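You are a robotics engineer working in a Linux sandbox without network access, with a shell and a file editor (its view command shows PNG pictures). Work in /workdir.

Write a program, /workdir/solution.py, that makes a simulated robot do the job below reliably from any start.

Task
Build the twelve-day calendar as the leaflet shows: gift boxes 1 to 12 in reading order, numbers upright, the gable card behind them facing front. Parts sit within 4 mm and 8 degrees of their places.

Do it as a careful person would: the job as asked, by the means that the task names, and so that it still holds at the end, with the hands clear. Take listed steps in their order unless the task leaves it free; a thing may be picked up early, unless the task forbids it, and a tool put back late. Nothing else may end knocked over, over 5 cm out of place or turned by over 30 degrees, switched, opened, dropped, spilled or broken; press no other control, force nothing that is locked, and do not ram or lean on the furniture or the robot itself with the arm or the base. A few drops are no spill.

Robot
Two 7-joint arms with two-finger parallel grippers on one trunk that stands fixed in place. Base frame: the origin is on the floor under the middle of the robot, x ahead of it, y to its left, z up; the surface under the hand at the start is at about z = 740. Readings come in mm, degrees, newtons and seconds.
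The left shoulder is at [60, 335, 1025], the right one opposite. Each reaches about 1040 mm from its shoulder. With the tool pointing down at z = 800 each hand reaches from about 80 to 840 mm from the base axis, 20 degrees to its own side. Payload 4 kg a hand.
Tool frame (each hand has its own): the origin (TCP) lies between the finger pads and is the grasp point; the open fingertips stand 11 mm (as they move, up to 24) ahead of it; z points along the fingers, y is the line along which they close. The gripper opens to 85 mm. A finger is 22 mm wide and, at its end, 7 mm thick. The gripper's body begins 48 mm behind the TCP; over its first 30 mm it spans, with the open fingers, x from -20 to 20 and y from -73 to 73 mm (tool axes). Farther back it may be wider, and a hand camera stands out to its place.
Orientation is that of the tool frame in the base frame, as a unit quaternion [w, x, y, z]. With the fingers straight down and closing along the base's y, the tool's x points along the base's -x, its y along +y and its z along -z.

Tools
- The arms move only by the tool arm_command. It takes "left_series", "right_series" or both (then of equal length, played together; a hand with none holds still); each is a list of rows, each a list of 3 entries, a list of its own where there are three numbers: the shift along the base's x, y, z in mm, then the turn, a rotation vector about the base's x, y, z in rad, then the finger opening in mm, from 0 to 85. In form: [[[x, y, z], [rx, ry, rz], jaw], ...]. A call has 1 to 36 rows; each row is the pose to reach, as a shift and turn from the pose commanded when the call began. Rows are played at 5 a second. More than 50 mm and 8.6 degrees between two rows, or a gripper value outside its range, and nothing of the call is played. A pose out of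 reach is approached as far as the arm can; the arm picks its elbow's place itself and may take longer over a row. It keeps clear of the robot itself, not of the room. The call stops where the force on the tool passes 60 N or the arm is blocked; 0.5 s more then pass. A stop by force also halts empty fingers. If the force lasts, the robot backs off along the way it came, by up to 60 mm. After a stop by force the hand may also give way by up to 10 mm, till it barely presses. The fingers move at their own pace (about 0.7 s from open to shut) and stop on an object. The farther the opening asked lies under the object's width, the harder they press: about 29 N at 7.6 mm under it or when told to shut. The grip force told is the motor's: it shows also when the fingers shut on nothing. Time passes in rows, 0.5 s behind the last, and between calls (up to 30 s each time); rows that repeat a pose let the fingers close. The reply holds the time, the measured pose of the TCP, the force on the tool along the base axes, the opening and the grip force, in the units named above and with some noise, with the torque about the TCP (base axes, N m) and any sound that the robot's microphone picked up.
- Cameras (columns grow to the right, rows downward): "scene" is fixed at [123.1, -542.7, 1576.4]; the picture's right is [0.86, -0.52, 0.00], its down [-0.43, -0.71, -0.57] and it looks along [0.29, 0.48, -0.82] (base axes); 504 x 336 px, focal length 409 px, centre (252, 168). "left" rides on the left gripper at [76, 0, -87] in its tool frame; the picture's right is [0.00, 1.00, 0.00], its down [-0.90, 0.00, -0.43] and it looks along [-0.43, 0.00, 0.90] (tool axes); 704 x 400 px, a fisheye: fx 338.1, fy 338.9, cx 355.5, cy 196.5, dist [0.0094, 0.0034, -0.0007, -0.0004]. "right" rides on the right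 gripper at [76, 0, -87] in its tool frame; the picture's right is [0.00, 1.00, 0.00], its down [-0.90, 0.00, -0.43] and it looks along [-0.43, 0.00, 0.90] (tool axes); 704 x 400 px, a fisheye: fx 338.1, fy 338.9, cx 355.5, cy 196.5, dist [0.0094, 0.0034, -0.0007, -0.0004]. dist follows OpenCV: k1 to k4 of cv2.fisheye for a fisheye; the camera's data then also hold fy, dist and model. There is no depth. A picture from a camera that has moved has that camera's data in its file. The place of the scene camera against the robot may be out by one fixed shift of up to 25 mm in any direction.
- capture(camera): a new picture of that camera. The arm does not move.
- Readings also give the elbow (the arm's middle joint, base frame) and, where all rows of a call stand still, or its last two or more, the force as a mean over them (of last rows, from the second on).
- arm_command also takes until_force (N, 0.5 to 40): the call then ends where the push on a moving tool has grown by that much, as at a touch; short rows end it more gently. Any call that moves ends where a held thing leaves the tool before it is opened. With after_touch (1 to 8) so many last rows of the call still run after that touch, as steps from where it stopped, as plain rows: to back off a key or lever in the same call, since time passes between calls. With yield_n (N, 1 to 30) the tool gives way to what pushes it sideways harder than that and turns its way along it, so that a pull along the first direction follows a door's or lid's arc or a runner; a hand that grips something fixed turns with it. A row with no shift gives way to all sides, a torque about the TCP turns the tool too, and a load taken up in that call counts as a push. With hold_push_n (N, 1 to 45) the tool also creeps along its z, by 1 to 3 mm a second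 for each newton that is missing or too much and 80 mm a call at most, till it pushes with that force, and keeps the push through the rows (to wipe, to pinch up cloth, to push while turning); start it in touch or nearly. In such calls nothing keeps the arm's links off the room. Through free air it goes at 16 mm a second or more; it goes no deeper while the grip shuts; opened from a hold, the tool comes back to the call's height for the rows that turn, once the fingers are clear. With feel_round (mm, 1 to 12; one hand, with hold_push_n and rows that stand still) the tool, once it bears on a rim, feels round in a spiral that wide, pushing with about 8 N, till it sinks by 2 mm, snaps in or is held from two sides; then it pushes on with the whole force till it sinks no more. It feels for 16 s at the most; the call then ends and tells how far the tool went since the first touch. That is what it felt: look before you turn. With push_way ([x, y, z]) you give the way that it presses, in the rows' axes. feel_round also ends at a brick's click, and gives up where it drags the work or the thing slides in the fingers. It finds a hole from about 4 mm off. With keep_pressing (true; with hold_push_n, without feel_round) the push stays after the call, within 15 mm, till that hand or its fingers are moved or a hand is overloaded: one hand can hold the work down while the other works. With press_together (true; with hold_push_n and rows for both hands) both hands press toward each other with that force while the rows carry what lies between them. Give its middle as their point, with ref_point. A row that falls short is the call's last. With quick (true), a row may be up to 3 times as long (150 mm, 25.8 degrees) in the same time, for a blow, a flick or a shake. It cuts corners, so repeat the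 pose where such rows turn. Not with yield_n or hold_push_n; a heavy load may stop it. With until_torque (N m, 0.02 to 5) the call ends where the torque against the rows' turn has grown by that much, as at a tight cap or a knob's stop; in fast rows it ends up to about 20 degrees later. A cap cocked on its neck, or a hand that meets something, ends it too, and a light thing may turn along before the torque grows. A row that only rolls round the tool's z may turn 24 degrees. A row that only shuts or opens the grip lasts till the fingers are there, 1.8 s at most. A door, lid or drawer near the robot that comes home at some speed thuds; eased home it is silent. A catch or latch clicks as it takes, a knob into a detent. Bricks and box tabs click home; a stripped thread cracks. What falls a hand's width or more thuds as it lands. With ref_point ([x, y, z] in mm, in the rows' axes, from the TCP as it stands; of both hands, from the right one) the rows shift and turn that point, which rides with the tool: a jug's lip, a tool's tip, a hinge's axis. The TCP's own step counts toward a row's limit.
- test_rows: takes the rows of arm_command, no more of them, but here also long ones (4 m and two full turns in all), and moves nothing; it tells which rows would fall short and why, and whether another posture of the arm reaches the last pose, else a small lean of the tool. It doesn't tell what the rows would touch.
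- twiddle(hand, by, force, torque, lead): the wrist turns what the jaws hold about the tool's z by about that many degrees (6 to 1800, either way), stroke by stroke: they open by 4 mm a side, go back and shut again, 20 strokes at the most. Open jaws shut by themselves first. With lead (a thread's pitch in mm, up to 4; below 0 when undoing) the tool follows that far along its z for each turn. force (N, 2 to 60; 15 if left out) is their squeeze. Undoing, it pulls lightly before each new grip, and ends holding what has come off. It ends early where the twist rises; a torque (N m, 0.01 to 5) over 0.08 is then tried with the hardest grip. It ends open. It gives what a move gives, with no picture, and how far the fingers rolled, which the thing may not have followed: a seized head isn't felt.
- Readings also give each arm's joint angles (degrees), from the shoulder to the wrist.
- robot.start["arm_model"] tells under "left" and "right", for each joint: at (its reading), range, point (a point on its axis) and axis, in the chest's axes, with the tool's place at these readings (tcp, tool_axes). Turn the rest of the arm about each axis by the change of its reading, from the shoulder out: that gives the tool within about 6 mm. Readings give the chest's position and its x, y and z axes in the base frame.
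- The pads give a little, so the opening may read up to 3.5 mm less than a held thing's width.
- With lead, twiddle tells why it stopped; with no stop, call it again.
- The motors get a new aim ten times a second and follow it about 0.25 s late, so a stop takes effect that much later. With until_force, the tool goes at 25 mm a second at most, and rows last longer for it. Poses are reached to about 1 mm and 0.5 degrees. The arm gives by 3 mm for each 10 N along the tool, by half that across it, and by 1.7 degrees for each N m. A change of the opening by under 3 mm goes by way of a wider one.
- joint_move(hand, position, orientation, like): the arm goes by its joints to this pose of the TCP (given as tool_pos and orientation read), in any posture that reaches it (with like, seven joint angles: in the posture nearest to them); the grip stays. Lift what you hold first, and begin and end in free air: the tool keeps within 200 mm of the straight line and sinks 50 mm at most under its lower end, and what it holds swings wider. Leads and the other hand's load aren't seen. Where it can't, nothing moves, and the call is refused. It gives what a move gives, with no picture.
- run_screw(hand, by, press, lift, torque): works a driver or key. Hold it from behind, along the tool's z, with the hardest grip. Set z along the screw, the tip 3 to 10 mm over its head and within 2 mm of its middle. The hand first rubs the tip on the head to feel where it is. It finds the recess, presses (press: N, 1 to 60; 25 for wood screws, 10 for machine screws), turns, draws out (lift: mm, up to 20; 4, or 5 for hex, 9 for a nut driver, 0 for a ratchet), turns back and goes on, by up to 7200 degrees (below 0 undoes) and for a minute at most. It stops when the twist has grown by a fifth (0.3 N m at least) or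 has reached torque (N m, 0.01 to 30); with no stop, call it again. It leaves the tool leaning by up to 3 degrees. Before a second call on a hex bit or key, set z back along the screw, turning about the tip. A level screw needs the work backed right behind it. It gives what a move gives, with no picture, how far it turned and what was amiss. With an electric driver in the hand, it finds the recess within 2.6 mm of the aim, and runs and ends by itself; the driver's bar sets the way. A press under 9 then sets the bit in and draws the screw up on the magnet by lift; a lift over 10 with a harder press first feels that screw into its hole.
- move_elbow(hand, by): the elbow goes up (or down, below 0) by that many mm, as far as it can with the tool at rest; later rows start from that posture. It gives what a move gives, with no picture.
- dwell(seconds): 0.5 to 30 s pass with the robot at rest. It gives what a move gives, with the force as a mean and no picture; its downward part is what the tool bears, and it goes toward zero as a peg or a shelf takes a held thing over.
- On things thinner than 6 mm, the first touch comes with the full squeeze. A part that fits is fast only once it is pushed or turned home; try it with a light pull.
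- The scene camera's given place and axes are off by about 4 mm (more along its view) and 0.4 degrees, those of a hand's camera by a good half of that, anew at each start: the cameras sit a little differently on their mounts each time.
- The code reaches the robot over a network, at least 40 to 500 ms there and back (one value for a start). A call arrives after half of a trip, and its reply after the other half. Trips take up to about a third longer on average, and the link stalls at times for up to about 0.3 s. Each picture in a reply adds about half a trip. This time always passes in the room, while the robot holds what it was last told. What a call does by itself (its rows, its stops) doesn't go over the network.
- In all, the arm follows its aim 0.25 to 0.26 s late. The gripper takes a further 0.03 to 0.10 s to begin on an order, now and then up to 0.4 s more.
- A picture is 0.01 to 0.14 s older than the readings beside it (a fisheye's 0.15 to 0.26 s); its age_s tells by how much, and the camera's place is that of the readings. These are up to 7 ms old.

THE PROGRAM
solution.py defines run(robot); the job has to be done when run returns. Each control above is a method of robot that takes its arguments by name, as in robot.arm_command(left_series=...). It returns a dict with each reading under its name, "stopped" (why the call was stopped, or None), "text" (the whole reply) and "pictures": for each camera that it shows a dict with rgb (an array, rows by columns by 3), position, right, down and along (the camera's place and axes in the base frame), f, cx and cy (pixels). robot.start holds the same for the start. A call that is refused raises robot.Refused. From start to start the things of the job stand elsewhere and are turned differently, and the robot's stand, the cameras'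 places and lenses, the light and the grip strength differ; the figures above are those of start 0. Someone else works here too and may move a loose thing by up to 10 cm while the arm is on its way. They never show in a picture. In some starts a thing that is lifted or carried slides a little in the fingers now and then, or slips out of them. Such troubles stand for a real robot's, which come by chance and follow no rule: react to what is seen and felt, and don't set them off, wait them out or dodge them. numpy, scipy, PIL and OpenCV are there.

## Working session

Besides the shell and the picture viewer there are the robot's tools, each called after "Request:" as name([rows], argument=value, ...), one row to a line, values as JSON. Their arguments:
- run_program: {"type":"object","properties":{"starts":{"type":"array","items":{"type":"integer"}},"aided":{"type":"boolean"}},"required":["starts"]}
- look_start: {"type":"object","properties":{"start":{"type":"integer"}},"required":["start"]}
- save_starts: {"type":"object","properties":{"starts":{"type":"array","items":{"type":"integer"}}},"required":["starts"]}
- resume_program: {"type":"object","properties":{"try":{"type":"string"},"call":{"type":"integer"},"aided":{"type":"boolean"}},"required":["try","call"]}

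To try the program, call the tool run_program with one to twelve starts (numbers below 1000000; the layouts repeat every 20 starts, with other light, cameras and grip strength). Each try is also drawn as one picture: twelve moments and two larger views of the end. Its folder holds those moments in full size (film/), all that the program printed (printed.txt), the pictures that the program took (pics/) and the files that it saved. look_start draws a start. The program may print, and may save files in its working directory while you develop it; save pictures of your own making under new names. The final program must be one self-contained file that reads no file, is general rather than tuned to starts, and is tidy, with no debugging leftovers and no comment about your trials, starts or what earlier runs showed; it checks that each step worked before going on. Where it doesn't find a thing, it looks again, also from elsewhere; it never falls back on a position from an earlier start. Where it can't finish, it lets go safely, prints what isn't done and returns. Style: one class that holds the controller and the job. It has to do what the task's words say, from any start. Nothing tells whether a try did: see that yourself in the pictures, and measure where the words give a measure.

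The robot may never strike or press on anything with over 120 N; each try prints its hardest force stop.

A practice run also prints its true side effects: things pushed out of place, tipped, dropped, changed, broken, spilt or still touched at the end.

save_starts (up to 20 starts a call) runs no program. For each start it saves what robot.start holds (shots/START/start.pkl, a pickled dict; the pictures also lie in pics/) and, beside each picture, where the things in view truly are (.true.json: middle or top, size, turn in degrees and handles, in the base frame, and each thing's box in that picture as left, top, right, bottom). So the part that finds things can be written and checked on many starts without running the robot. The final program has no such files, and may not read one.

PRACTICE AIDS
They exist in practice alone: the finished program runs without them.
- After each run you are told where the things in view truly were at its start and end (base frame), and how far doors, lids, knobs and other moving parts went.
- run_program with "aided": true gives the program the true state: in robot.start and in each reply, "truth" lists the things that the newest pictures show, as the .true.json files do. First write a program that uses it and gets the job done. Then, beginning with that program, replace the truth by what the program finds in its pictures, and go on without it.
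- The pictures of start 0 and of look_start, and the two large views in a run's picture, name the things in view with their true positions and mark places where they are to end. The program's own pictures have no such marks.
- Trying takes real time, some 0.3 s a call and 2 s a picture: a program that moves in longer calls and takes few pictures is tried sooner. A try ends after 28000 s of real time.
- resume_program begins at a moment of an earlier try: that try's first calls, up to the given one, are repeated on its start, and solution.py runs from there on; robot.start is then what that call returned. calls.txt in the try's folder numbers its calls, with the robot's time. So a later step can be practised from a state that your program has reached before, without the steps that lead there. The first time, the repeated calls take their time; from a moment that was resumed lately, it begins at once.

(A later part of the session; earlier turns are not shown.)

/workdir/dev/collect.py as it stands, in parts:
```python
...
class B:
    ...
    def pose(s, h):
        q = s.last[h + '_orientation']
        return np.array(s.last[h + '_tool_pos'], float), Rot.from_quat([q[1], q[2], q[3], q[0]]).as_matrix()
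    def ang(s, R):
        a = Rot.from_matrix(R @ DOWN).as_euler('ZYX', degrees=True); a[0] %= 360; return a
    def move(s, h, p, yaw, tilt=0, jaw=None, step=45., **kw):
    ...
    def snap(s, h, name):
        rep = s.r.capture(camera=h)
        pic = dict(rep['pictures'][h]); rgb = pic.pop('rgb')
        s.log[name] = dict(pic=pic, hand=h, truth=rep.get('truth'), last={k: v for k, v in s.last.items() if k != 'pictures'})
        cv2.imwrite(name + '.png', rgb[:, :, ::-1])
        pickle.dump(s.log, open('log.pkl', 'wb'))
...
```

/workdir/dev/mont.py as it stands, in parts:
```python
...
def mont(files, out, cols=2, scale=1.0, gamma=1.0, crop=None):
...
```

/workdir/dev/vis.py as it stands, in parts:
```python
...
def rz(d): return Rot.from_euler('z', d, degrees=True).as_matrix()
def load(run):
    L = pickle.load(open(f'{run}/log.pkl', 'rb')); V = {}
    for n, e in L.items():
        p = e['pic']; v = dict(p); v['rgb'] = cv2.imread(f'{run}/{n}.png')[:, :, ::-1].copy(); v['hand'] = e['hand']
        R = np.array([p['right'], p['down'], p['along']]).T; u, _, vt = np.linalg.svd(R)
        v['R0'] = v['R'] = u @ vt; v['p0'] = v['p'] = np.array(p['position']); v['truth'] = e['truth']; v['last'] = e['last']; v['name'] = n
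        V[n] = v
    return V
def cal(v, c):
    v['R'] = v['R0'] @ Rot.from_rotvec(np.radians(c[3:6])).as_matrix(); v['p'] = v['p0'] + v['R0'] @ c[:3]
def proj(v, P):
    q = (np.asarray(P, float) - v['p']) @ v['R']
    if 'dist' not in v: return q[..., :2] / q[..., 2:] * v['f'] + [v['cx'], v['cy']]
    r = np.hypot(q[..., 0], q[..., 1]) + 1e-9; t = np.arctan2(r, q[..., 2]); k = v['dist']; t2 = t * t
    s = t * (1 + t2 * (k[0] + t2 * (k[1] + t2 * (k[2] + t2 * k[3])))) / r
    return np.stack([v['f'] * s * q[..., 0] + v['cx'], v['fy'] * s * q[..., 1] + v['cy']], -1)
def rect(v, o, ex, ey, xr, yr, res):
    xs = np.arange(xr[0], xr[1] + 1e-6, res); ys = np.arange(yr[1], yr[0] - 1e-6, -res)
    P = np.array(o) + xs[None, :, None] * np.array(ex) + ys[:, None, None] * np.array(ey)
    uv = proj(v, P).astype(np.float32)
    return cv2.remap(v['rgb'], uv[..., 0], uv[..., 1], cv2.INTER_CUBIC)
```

View /workdir/view/a.png

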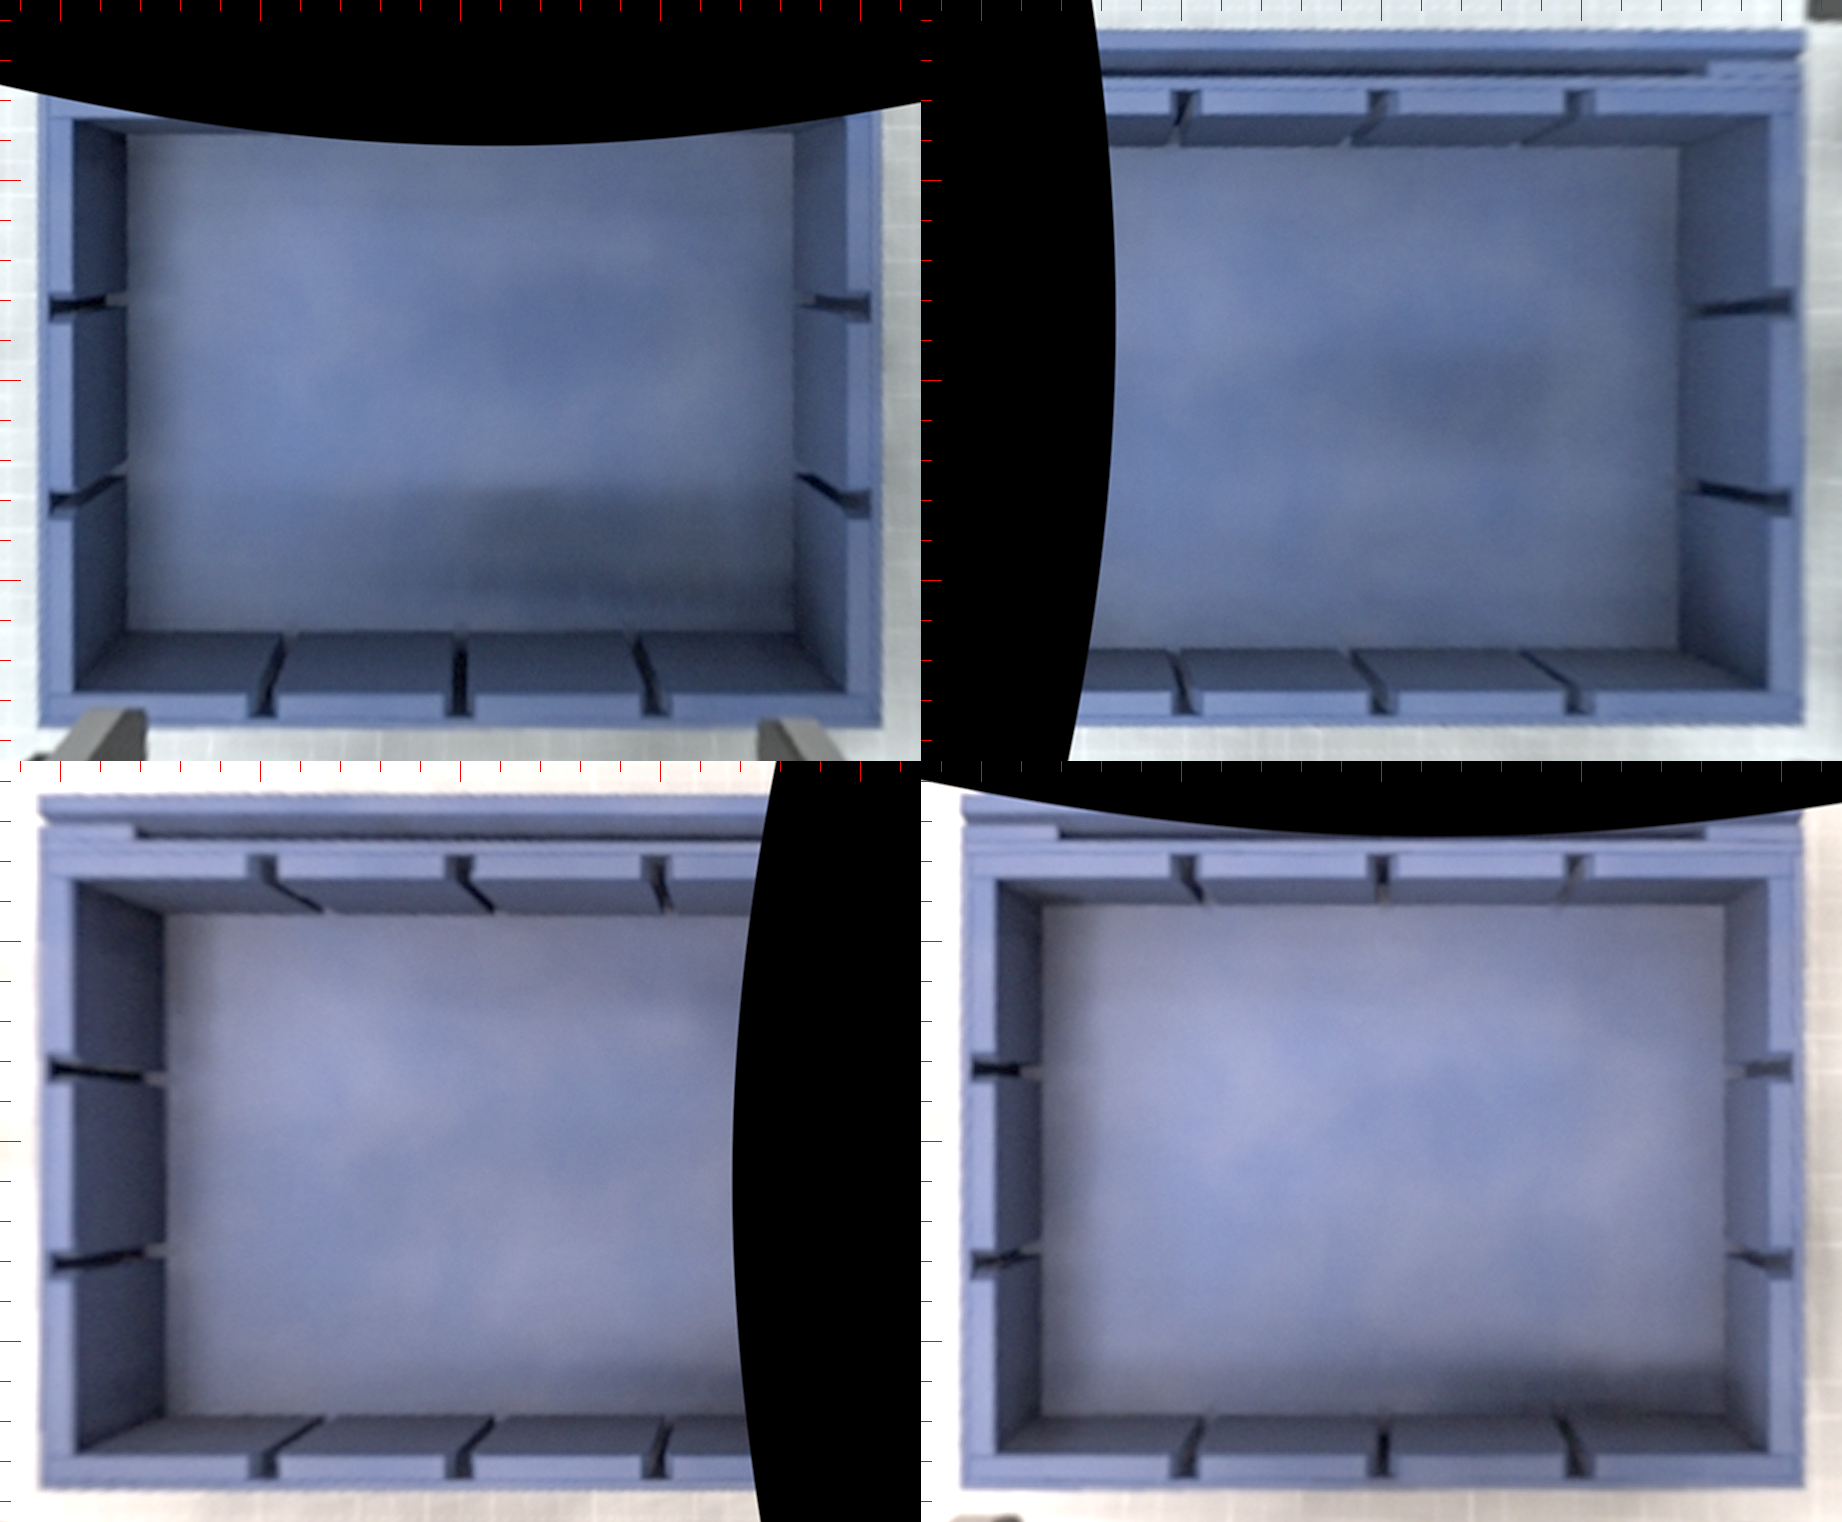

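```bash
cd /workdir; sed -n '1,/^SH/p' dev/collect.py > dev/base.py; cat dev/base.py > solution.py; cat >> solution.py <<'EOF'
import sys
def run(robot):
    f = open('out.txt', 'w')
    def P(*a): print(*a, file=f, flush=True)
    b = B(robot); h = 'left'
    b.last = robot.joint_move(hand=h, position=[400, 330, 1030], orientation=[0, 1, 0, 0], like=[0, 5, 0, 100, 0, 75, 0])
    b.last = robot.joint_move(hand='right', position=[400, -330, 1030], orientation=[0, 1, 0, 0], like=[0, 5, 0, 100, 0, 75, 0])
    def show(tag, tgt, yaw):
        p, R = b.pose(h); P(tag, b.last['clock'], np.round(p - tgt, 1), np.round(b.ang(R) - [yaw, 0, 0], 2), b.last[h + '_contact_force'], b.last[h + '_grip_width'])
    def camshow():
        pic = robot.capture(camera=h)['pictures'][h]; p, R = b.pose(h)
        P('   cam', np.round(R.T @ (pic['position'] - p), 2), pic['position'], pic['right'], pic['along'])
    for tgt, yaw in (([520, -60, 880], 90), ([450, 0, 880], 260)):
        b.move(h, tgt, yaw, jaw=0); show('arrive', tgt, yaw); camshow()
        for i in range(3):
            b.last = robot.dwell(seconds=0.5); show('dwell', tgt, yaw); camshow()
        for i in range(4):
            b.move(h, tgt, yaw); show('corr', tgt, yaw)
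        camshow()
        for i in range(5):
            b.last = robot.arm_command(left_series=[[[0, 0, -4], [0, 0, 0], 0], [[0, 0, -8], [0, 0, 0], 0]]); show('down', tgt, yaw)
        for i in range(4):
            b.last = robot.arm_command(left_series=[[[0.3, 0, 0], [0, 0, 0], 0]] * 2); show('x.3', tgt, yaw)
        for i in range(4):
            b.last = robot.arm_command(left_series=[[[-0.3, 0, 0], [0, 0, 0], 0]] * 2); show('-x.3', tgt, yaw)
    for jaw, xy in ((0, [521, -61]), (43, [521, -61]), (55, [521, -61]), (85, [521, -61]), (0, [380, 75])):
        b.move(h, xy + [860], 180, jaw=jaw)
        b.move(h, xy + [785], 180)
        if jaw == 0: b.snap(h, 'closed')
        b.last = robot.arm_command(left_series=[[[0, 0, -1.0 * k], [0, 0, 0], jaw] for k in range(1, 35)], until_force=4)
        P(jaw, b.last['text'][:420]); P(b.last['stopped'])
        b.last = robot.dwell(seconds=1); P(b.last['left_tool_pos'], b.last['left_contact_force'])
        b.last = robot.arm_command(left_series=[[[0, 0, 10], [0, 0, 0], jaw]] * 3); P(b.last['left_tool_pos'], b.last['left_contact_force'])
        p = b.pose(h)[0]; b.move(h, [p[0], p[1], 860], 180)
EOF
```

```text
(no output)
```

Request:
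run_program(starts=[0], aided=true)

```text
start 0: the program ran to its end; ended at 138 s after 87 calls; force stops 0; side effects: none; picture: runs/006_start0/film.png
truly, at the start (base frame, mm): calendar frame middle [521.0, -61.0, 764.0], turned -89.0 degrees; long divider middle [500.0, 194.0, 773.0], turned -89.0 degrees; long divider middle [550.0, 195.0, 773.0], turned -89.0 degrees; short divider middle [350.0, 191.0, 773.0], turned -89.0 degrees; short divider middle [400.0, 192.0, 773.0], turned -89.0 degrees; short divider middle [450.0, 193.0, 773.0], turned -89.0 degrees; gable card middle [600.0, 195.0, 812.0], turned -89.0 degrees; gift box middle [599.0, -315.0, 769.0], turned -94.0 degrees; gift box middle [440.0, -397.0, 769.0], turned -89.0 degrees; gift box middle [367.0, -113.0, 769.0], turned 91.0 degrees; gift box middle [519.0, -316.0, 769.0], turned -90.0 degrees; gift box middle [353.0, -264.0, 769.0], turned -85.0 degrees; gift box middle [438.0, -237.0, 769.0], turned -91.0 degrees; gift box middle [600.0, -395.0, 769.0], turned -176.0 degrees; gift box middle [520.0, -396.0, 769.0], turned -92.0 degrees; gift box middle [439.0, -317.0, 769.0], turned -87.0 degrees
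truly, at the end (base frame, mm): calendar frame middle [521.0, -61.0, 764.0], turned -89.0 degrees; long divider middle [500.0, 194.0, 773.0], turned -89.0 degrees; long divider middle [550.0, 195.0, 773.0], turned -89.0 degrees; short divider middle [350.0, 191.0, 773.0], turned -89.0 degrees; short divider middle [400.0, 192.0, 773.0], turned -89.0 degrees; short divider middle [450.0, 193.0, 773.0], turned -89.0 degrees; gable card middle [600.0, 195.0, 812.0], turned -89.0 degrees; gift box middle [599.0, -315.0, 769.0], turned -94.0 degrees; gift box middle [440.0, -397.0, 769.0], turned -89.0 degrees; gift box middle [367.0, -113.0, 769.0], turned 91.0 degrees; gift box middle [519.0, -316.0, 769.0], turned -90.0 degrees; gift box middle [353.0, -264.0, 769.0], turned -85.0 degrees; gift box middle [438.0, -237.0, 769.0], turned -91.0 degrees; gift box middle [600.0, -395.0, 769.0], turned -176.0 degrees; gift box middle [520.0, -396.0, 769.0], turned -92.0 degrees; gift box middle [439.0, -317.0, 769.0], turned -87.0 degrees
```

```bash
cd /workdir; cat runs/006_start0/out.txt | grep -v -E "^(left_torque|left_joint|left_elbow|right_|left_grip_force|left_orient)" | cut -c1-200
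```

```text
arrive 20.1 [2.  0.8 0. ] [ 0.   -0.08 -0.08] [0.1, -0.8, 1.2] 0.0
   cam [ 76.18   0.78 -87.21] [ 521.1 -135.5  967.1] [-1.     -0.0015 -0.0034] [ 0.0023  0.4313 -0.9022]
dwell 21.6 [2.  1.  0.1] [ 0.16 -0.08 -0.24] [-0.1, 1.4, 0.6] 0.0
   cam [ 76.27   0.75 -87.11] [ 521.1 -135.4  967.1] [-1.     -0.0018 -0.0034] [ 0.0023  0.4313 -0.9022]
dwell 23.2 [2.  1.1 0.1] [ 0.16 -0.08 -0.24] [-0.5, 0.8, -1.2] 0.0
   cam [ 76.37   0.75 -87.21] [ 521.1 -135.4  967.2] [-1.     -0.0018 -0.0034] [ 0.0023  0.4313 -0.9022]
dwell 24.7 [2.  1.1 0.1] [ 0.16 -0.08 -0.24] [-0.3, -0.4, 0.4] 0.0
   cam [ 76.37   0.75 -87.21] [ 521.1 -135.4  967.2] [-1.     -0.0018 -0.0034] [ 0.0023  0.4313 -0.9022]
corr 26.3 [-1.1 -0.8  0.2] [-0.4   0.32  0.16] [0.0, 0.1, -0.4] 0.0
corr 27.6 [-0.5 -0.6 -0.7] [ 0.08 -0.32  0.32] [-0.8, 0.4, 0.0] 0.0
corr 28.9 [0.1 0.2 0.7] [ 0.08 -0.08 -0.08] [0.6, 0.5, -0.6] 0.0
corr 30.2 [-0.5 -0.8 -0.4] [ 0.08 -0.08 -0.08] [0.7, -0.3, 0.0] 0.0
   cam [ 76.08   0.68 -87.21] [ 518.8 -137.   966.7] [-1.     -0.0025 -0.0026] [ 0.0012  0.4317 -0.902 ]
down 31.7 [-0.5 -0.8 -8.8] [ 0.08 -0.08 -0.08] [0.0, 1.4, -1.1] 0.0
down 32.8 [ -1.2  -0.3 -15.8] [ 0.08 -0.08 -0.08] [0.2, -0.1, -0.2] 0.0
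down 33.9 [ -1.2   0.6 -24. ] [ 0.08 -0.08 -0.08] [0.5, -0.5, 0.0] 0.0
down 35.0 [ -1.2   0.8 -31.8] [ 0.08 -0.08 -0.08] [-0.9, 0.1, 0.9] 0.0
down 36.1 [ -0.8   0.2 -40.3] [ 0.08 -0.08 -0.08] [0.3, 0.5, 0.7] 0.0
x.3 37.3 [ -0.7   0.1 -39.8] [ 0.08 -0.08 -0.08] [-0.7, -0.2, -0.2] 0.0
x.3 38.4 [  0.2  -0.1 -39.8] [ 0.08 -0.08 -0.08] [0.5, -0.7, -0.3] 0.0
x.3 39.5 [ -0.1  -0.4 -41. ] [ 0.08 -0.08 -0.08] [0.4, 0.1, 0.6] 0.0
x.3 40.6 [ -0.1  -0.4 -40.9] [ 0.08 -0.08 -0.08] [-0.1, 0.0, 0.2] 0.0
-x.3 41.7 [  0.1  -0.2 -39.5] [ 0.08 -0.08 -0.08] [0.4, 0.4, 0.2] 0.0
-x.3 42.9 [  0.   -0.1 -39.6] [ 0.08 -0.08 -0.08] [-0.5, -0.3, -0.2] 0.0
-x.3 44.0 [  0.   -0.1 -39.6] [ 0.08 -0.08 -0.08] [0.2, 0.0, 0.4] 0.0
-x.3 45.1 [ -0.5   0.1 -40.4] [ 0.08 -0.08 -0.08] [0.5, -0.3, -0.1] 0.0
arrive 51.3 [ 0.6  0.  -0.3] [ 0.1   0.07 -0.09] [0.1, 1.0, 0.1] 0.0
   cam [ 75.06  -0.53 -86.9 ] [463.1  73.9 966.7] [ 0.985  -0.1727 -0.    ] [-0.074  -0.422  -0.9035]
dwell 52.8 [ 0.6  0.  -0.4] [ 0.02  0.07 -0.09] [0.2, -0.2, 0.1] 0.0
   cam [ 75.08  -0.53 -87.1 ] [463.2  73.9 966.8] [ 9.850e-01 -1.728e-01  1.000e-04] [-0.074  -0.4221 -0.9035]
dwell 54.4 [ 0.6  0.  -0.4] [ 0.02  0.07 -0.09] [-0.2, -0.3, 0.5] 0.0
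   cam [ 75.08  -0.53 -87.  ] [463.2  73.9 966.7] [ 0.985  -0.1728 -0.    ] [-0.074  -0.4221 -0.9035]
dwell 55.9 [ 0.6  0.  -0.4] [ 0.02  0.07 -0.09] [-0.6, 0.0, 0.0] 0.0
   cam [ 75.08  -0.53 -87.  ] [463.2  73.9 966.7] [ 0.985  -0.1728 -0.    ] [-0.074  -0.4221 -0.9035]
corr 57.5 [ 0.6  0.  -0.4] [ 0.02  0.07 -0.09] [0.6, -0.2, -0.2] 0.0
corr 58.8 [-0.7 -0.6  0.9] [ 0.02  0.07 -0.09] [-0.1, -0.3, 0.1] 0.0
corr 60.1 [ 0.1  0.9 -0.7] [ 0.02  0.07 -0.09] [-0.9, 0.3, 0.1] 0.0
corr 61.4 [-0.2 -0.6  0.7] [ 0.02 -0.05  0.41] [0.4, -0.1, -0.8] 0.0
   cam [ 75.23  -0.75 -86.77] [461.5  73.8 967.4] [ 0.985  -0.1725  0.0081] [-0.0673 -0.4263 -0.9021]
down 62.9 [-0.2 -0.5 -7. ] [ 0.02 -0.05  0.41] [-0.4, -0.3, -0.3] 0.0
down 64.0 [ -0.7  -0.2 -14.8] [ 0.02 -0.05  0.41] [-0.2, -0.2, -0.1] 0.0
down 65.1 [ -0.6   0.7 -22.6] [ 0.02 -0.05  0.41] [0.1, -0.3, -1.2] 0.0
down 66.2 [  0.1   0.4 -31.5] [ 0.02 -0.05  0.41] [0.6, -0.4, -0.3] 0.0
down 67.3 [ -0.1   1.4 -38.7] [ 0.1  -0.05  0.41] [-0.5, -0.3, 1.0] 0.0
x.3 68.4 [  0.    1.1 -38.4] [ 0.02 -0.05  0.41] [0.2, 0.1, -0.4] 0.0
x.3 69.5 [  0.9   0.7 -38.8] [ 0.02 -0.05  0.41] [0.0, 0.0, -0.6] 0.0
x.3 70.7 [  0.9   0.7 -38.7] [ 0.02 -0.05  0.41] [-0.2, -0.7, -0.1] 0.0
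x.3 71.8 [  0.9   0.7 -38.7] [ 0.02 -0.05  0.41] [0.8, 0.6, 0.2] 0.0
-x.3 72.9 [  0.9   0.7 -38.7] [ 0.02 -0.05  0.41] [0.4, -0.8, 0.3] 0.0
-x.3 74.0 [  0.9   0.7 -38.7] [ 0.02 -0.05  0.41] [-0.9, 0.3, -0.2] 0.0
-x.3 75.1 [  0.9   0.7 -38.7] [ 0.02 -0.05  0.41] [-0.4, 0.1, -0.3] 0.0
-x.3 76.2 [  0.5  -0.3 -39.7] [ 0.02 -0.05  0.41] [-0.2, -0.7, 0.1] 0.0
0 clock: 84.4
left_tool_pos: [521.1, -60.9, 775.9]
left_contact_force: [0.3, 0.3, 0.8]
left_grip_width: 0.0
stopped in row 12 (left hand): the force on the tool changed by as much as was asked; the commanded pose now lies on the row's line, as far along as the tool got
[521.3, -60.9, 775.9] [-0.2, 0.4, -0.4]
[521.3, -60.7, 786.0] [0.3, -0.1, -0.9]
43 clock: 95.7
left_tool_pos: [519.3, -61.6, 773.8]
left_contact_force: [-0.2, -0.5, 0.7]
left_grip_width: 43.9
stopped in row 16 (left hand): the force on the tool changed by as much as was asked; the commanded pose now lies on the row's line, as far along as the tool got
[519.3, -61.6, 773.8] [0.4, -0.5, 0.8]
[519.5, -60.5, 783.8] [0.1, -0.4, 0.6]
55 clock: 107.0
left_tool_pos: [521.9, -61.4, 771.9]
left_contact_force: [-0.3, -0.1, 0.2]
left_grip_width: 55.6
stopped in row 16 (left hand): the force on the tool changed by as much as was asked; the commanded pose now lies on the row's line, as far along as the tool got
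[522.0, -61.6, 771.9] [-0.2, 0.2, 0.1]
[521.7, -61.2, 782.5] [0.1, 0.5, -0.2]
85 clock: 120.4
left_tool_pos: [520.4, -59.9, 762.8]
left_contact_force: [0.3, -0.2, 1.2]
left_grip_width: 85.1
stopped in row 27 (left hand): the force on the tool changed by as much as was asked; the commanded pose now lies on the row's line, as far along as the tool got
[520.6, -60.1, 762.8] [0.8, -0.1, -0.8]
[520.4, -60.3, 772.9] [0.0, -0.5, 0.6]
0 clock: 133.0
left_tool_pos: [378.7, 75.1, 770.0]
left_contact_force: [-0.2, -0.2, 0.5]
left_grip_width: 0.0
stopped in row 17 (left hand): the force on the tool changed by as much as was asked; the commanded pose now lies on the row's line, as far along as the tool got
[378.0, 75.7, 769.8] [-0.5, 0.6, -0.4]
[377.7, 74.4, 779.9] [0.4, 0.4, -0.6]
```

Request:
save_starts(starts=[20,21,22,23,24,25,26,27,28,29,30,31,32,33,34,35,36,37,38,39])

```text
shots/20: start.pkl, pics/000_scene.true.json, pics/000_right.true.json, pics/000_left.true.json
shots/21: start.pkl, pics/000_scene.true.json, pics/000_right.true.json, pics/000_left.true.json
shots/22: start.pkl, pics/000_scene.true.json, pics/000_right.true.json, pics/000_left.true.json
shots/23: start.pkl, pics/000_scene.true.json, pics/000_right.true.json, pics/000_left.true.json
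shots/24: start.pkl, pics/000_scene.true.json, pics/000_right.true.json, pics/000_left.true.json
shots/25: start.pkl, pics/000_scene.true.json, pics/000_right.true.json, pics/000_left.true.json
shots/26: start.pkl, pics/000_scene.true.json, pics/000_right.true.json, pics/000_left.true.json
shots/27: start.pkl, pics/000_scene.true.json, pics/000_right.true.json, pics/000_left.true.json
shots/28: start.pkl, pics/000_scene.true.json, pics/000_right.true.json, pics/000_left.true.json
shots/29: start.pkl, pics/000_scene.true.json, pics/000_right.true.json, pics/000_left.true.json
shots/30: start.pkl, pics/000_scene.true.json, pics/000_right.true.json, pics/000_left.true.json
shots/31: start.pkl, pics/000_scene.true.json, pics/000_right.true.json, pics/000_left.true.json
shots/32: start.pkl, pics/000_scene.true.json, pics/000_right.true.json, pics/000_left.true.json
shots/33: start.pkl, pics/000_scene.true.json, pics/000_right.true.json, pics/000_left.true.json
shots/34: start.pkl, pics/000_scene.true.json, pics/000_right.true.json, pics/000_left.true.json
shots/35: start.pkl, pics/000_scene.true.json, pics/000_right.true.json, pics/000_left.true.json
shots/36: start.pkl, pics/000_scene.true.json, pics/000_right.true.json, pics/000_left.true.json
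shots/37: start.pkl, pics/000_scene.true.json, pics/000_right.true.json, pics/000_left.true.json
shots/38: start.pkl, pics/000_scene.true.json, pics/000_right.true.json, pics/000_left.true.json
shots/39: start.pkl, pics/000_scene.true.json, pics/000_right.true.json, pics/000_left.true.json
```

Request:
save_starts(starts=[40,41,42,43,44,45,46,47,48,49,50,51,52,53,54,55,56,57,58,59])

```text
shots/40: start.pkl, pics/000_scene.true.json, pics/000_right.true.json, pics/000_left.true.json
shots/41: start.pkl, pics/000_scene.true.json, pics/000_right.true.json, pics/000_left.true.json
shots/42: start.pkl, pics/000_scene.true.json, pics/000_right.true.json, pics/000_left.true.json
shots/43: start.pkl, pics/000_scene.true.json, pics/000_right.true.json, pics/000_left.true.json
shots/44: start.pkl, pics/000_scene.true.json, pics/000_right.true.json, pics/000_left.true.json
shots/45: start.pkl, pics/000_scene.true.json, pics/000_right.true.json, pics/000_left.true.json
shots/46: start.pkl, pics/000_scene.true.json, pics/000_right.true.json, pics/000_left.true.json
shots/47: start.pkl, pics/000_scene.true.json, pics/000_right.true.json, pics/000_left.true.json
shots/48: start.pkl, pics/000_scene.true.json, pics/000_right.true.json, pics/000_left.true.json
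shots/49: start.pkl, pics/000_scene.true.json, pics/000_right.true.json, pics/000_left.true.json
shots/50: start.pkl, pics/000_scene.true.json, pics/000_right.true.json, pics/000_left.true.json
shots/51: start.pkl, pics/000_scene.true.json, pics/000_right.true.json, pics/000_left.true.json
shots/52: start.pkl, pics/000_scene.true.json, pics/000_right.true.json, pics/000_left.true.json
shots/53: start.pkl, pics/000_scene.true.json, pics/000_right.true.json, pics/000_left.true.json
shots/54: start.pkl, pics/000_scene.true.json, pics/000_right.true.json, pics/000_left.true.json
shots/55: start.pkl, pics/000_scene.true.json, pics/000_right.true.json, pics/000_left.true.json
shots/56: start.pkl, pics/000_scene.true.json, pics/000_right.true.json, pics/000_left.true.json
shots/57: start.pkl, pics/000_scene.true.json, pics/000_right.true.json, pics/000_left.true.json
shots/58: start.pkl, pics/000_scene.true.json, pics/000_right.true.json, pics/000_left.true.json
shots/59: start.pkl, pics/000_scene.true.json, pics/000_right.true.json, pics/000_left.true.json
```

```bash
cd /workdir; cat > dev/t3.py <<'EOF'
import sys; sys.path.insert(0,'dev')
from vis import *; from mont import *
V=load('runs/005_start0'); x=pickle.load(open('runs/005_start0/x.pkl','rb'))
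B=[(t['centre'][0],t['centre'][1],t['yaw']) for t in V['scene']['truth'] if t['name']=='gift box']
B+=[(356,5,0),(518,-236,-90),(598,-235,-90)]
ims=[]
for (bx,by,yaw) in B:
    best=None
    for n,v in V.items():
        if v['hand']=='scene': continue
        cal(v,x[4:10] if v['hand']=='left' else x[10:16])
        uv=proj(v,[bx,by,792]); d=np.linalg.norm(v['p']-[bx,by,792])
        if 40<uv[1]<200 and 120<uv[0]<580 and (best is None or d<best[0]): best=(d,v)
    R=rz(yaw); im=rect(best[1],[bx,by,792],R[:,0],R[:,1],(-30,30),(-30,30),1/6.)[:,:,::-1].copy()
    for t in range(-25,26,5):
        cv2.line(im,(int((t+30)*6),0),(int((t+30)*6),8+8*(t%10==0)),(0,0,255),1); cv2.line(im,(0,int((30-t)*6)),(8+8*(t%10==0),int((30-t)*6)),(0,0,255),1)
    ims.append(im)
mont(ims,'view/a.png',4)
EOF
python3 dev/t3.py
```

```text
(no output)
```

View /workdir/view/a.png

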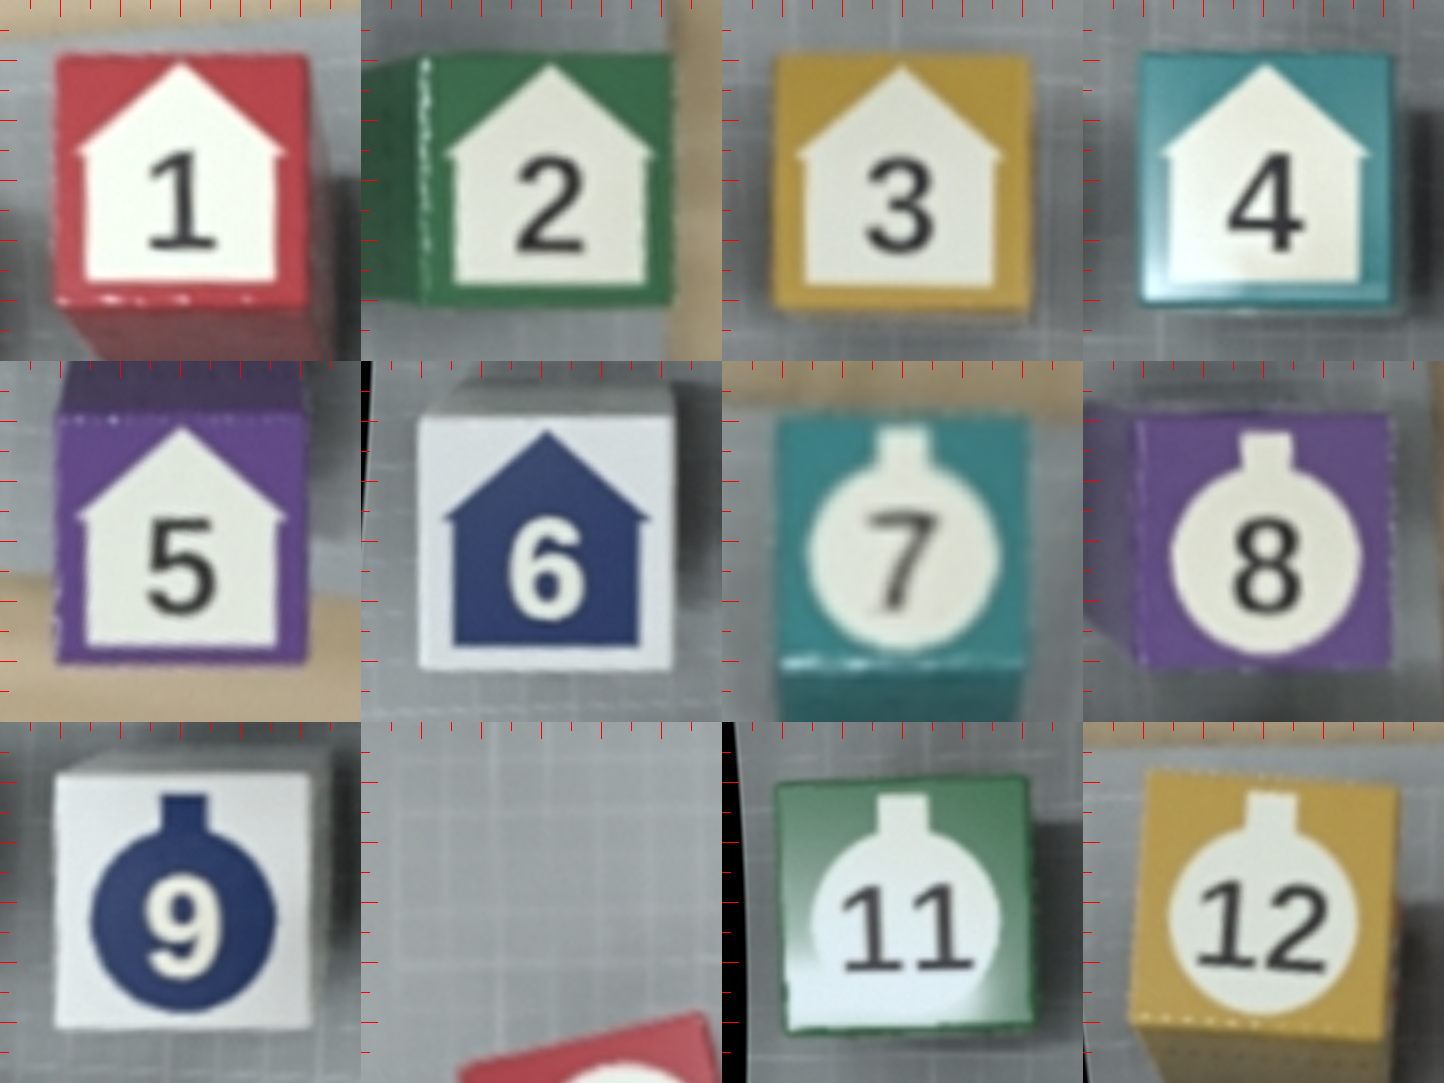

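```bash
cd /workdir
cat > dev/t4.py <<'EOF'
import sys; sys.path.insert(0,'dev')
from vis import *; from mont import *
import json
np.set_printoptions(suppress=True,linewidth=200,precision=2)
def shot(s,c):
    d=pickle.load(open(f'shots/{s}/start.pkl','rb')); v=dict(d['pictures'][c])
    v['R']=np.array([v['right'],v['down'],v['along']]).T; v['p']=v['position']
    T=json.load(open(f'shots/{s}/pics/000_scene.true.json'))['things']; return v,T
rows={k:[] for k in ('mat','floor','rim','board','card','table','divside')}
for s in range(60):
    for c in ('left','right'):
        v,T=shot(s,c); F=[t for t in T if t['name']=='calendar frame'][0]; C=[t for t in T if t['name']=='gable card'][0]
        Rf=rz(F['yaw']); Rc=rz(C['yaw']); f=np.array(F['centre']); cc=np.array(C['centre'])
        def col(P):
            uv=proj(v,P)
            if not(40<uv[0]<660 and 5<uv[1]<235): return None
            u,w=uv.round().astype(int); return np.median(v['rgb'][w-1:w+2,u-1:u+2].reshape(-1,3),0)
        mat=col(cc+Rc@[120 if c=='right' else 85,-175,-66])
        if mat is None: continue
        rows['mat'].append(mat)
        for k,P in dict(floor=f+[0,0,-12],rim=f+Rf@[101,40,18],board=cc+Rc@[25,-125,-54],card=cc+Rc@[40,0,-25],table=cc+Rc@[-190,-100,-72]).items():
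            x=col(P)
            if x is not None: rows[k].append(x/mat*mat.mean())
for k,r in rows.items():
    if not r: continue
    r=np.array(r); a=np.log(r[:,0]/r[:,1]); b=np.log(r[:,2]/r[:,1])
    print(k,len(r),'G',np.percentile(r[:,1],[2,50,98]),'logR/G',np.percentile(a,[2,10,50,90,98]),'logB/G',np.percentile(b,[2,10,50,90,98]))
ims=[]
for s in (23,28,31,36,42,47,53,55,58):
    ims.append(shot(s,'left')[0]['rgb'][:,:,::-1].copy())
mont(ims,'view/a.png',3,0.8)
EOF
python3 dev/t4.py
```

```text
mat 111 G [ 30.6 184.  248.2] logR/G [-0.18 -0.05  0.01  0.05  0.08] logB/G [-0.13 -0.09 -0.05  0.02  0.4 ]
floor 103 G [ 58.85  82.71 114.84] logR/G [-0.21 -0.19 -0.17 -0.15  0.02] logB/G [-0.07  0.37  0.4   0.42  0.43]
rim 61 G [ 60.11  86.85 153.6 ] logR/G [-0.19 -0.17 -0.14 -0.03  0.01] logB/G [0.01 0.1  0.35 0.38 0.39]
board 92 G [122.59 172.93 215.21] logR/G [0.14 0.16 0.19 0.21 0.4 ] logB/G [-0.8  -0.34 -0.27 -0.22 -0.2 ]
card 37 G [35.72 52.9  72.11] logR/G [1.01 1.02 1.05 1.09 1.15] logB/G [-0.34 -0.01  0.05  0.07  0.09]
table 58 G [188.61 233.61 252.81] logR/G [-0.04 -0.02  0.05  0.09  0.11] logB/G [-0.19 -0.18 -0.14 -0.09 -0.  ]
```

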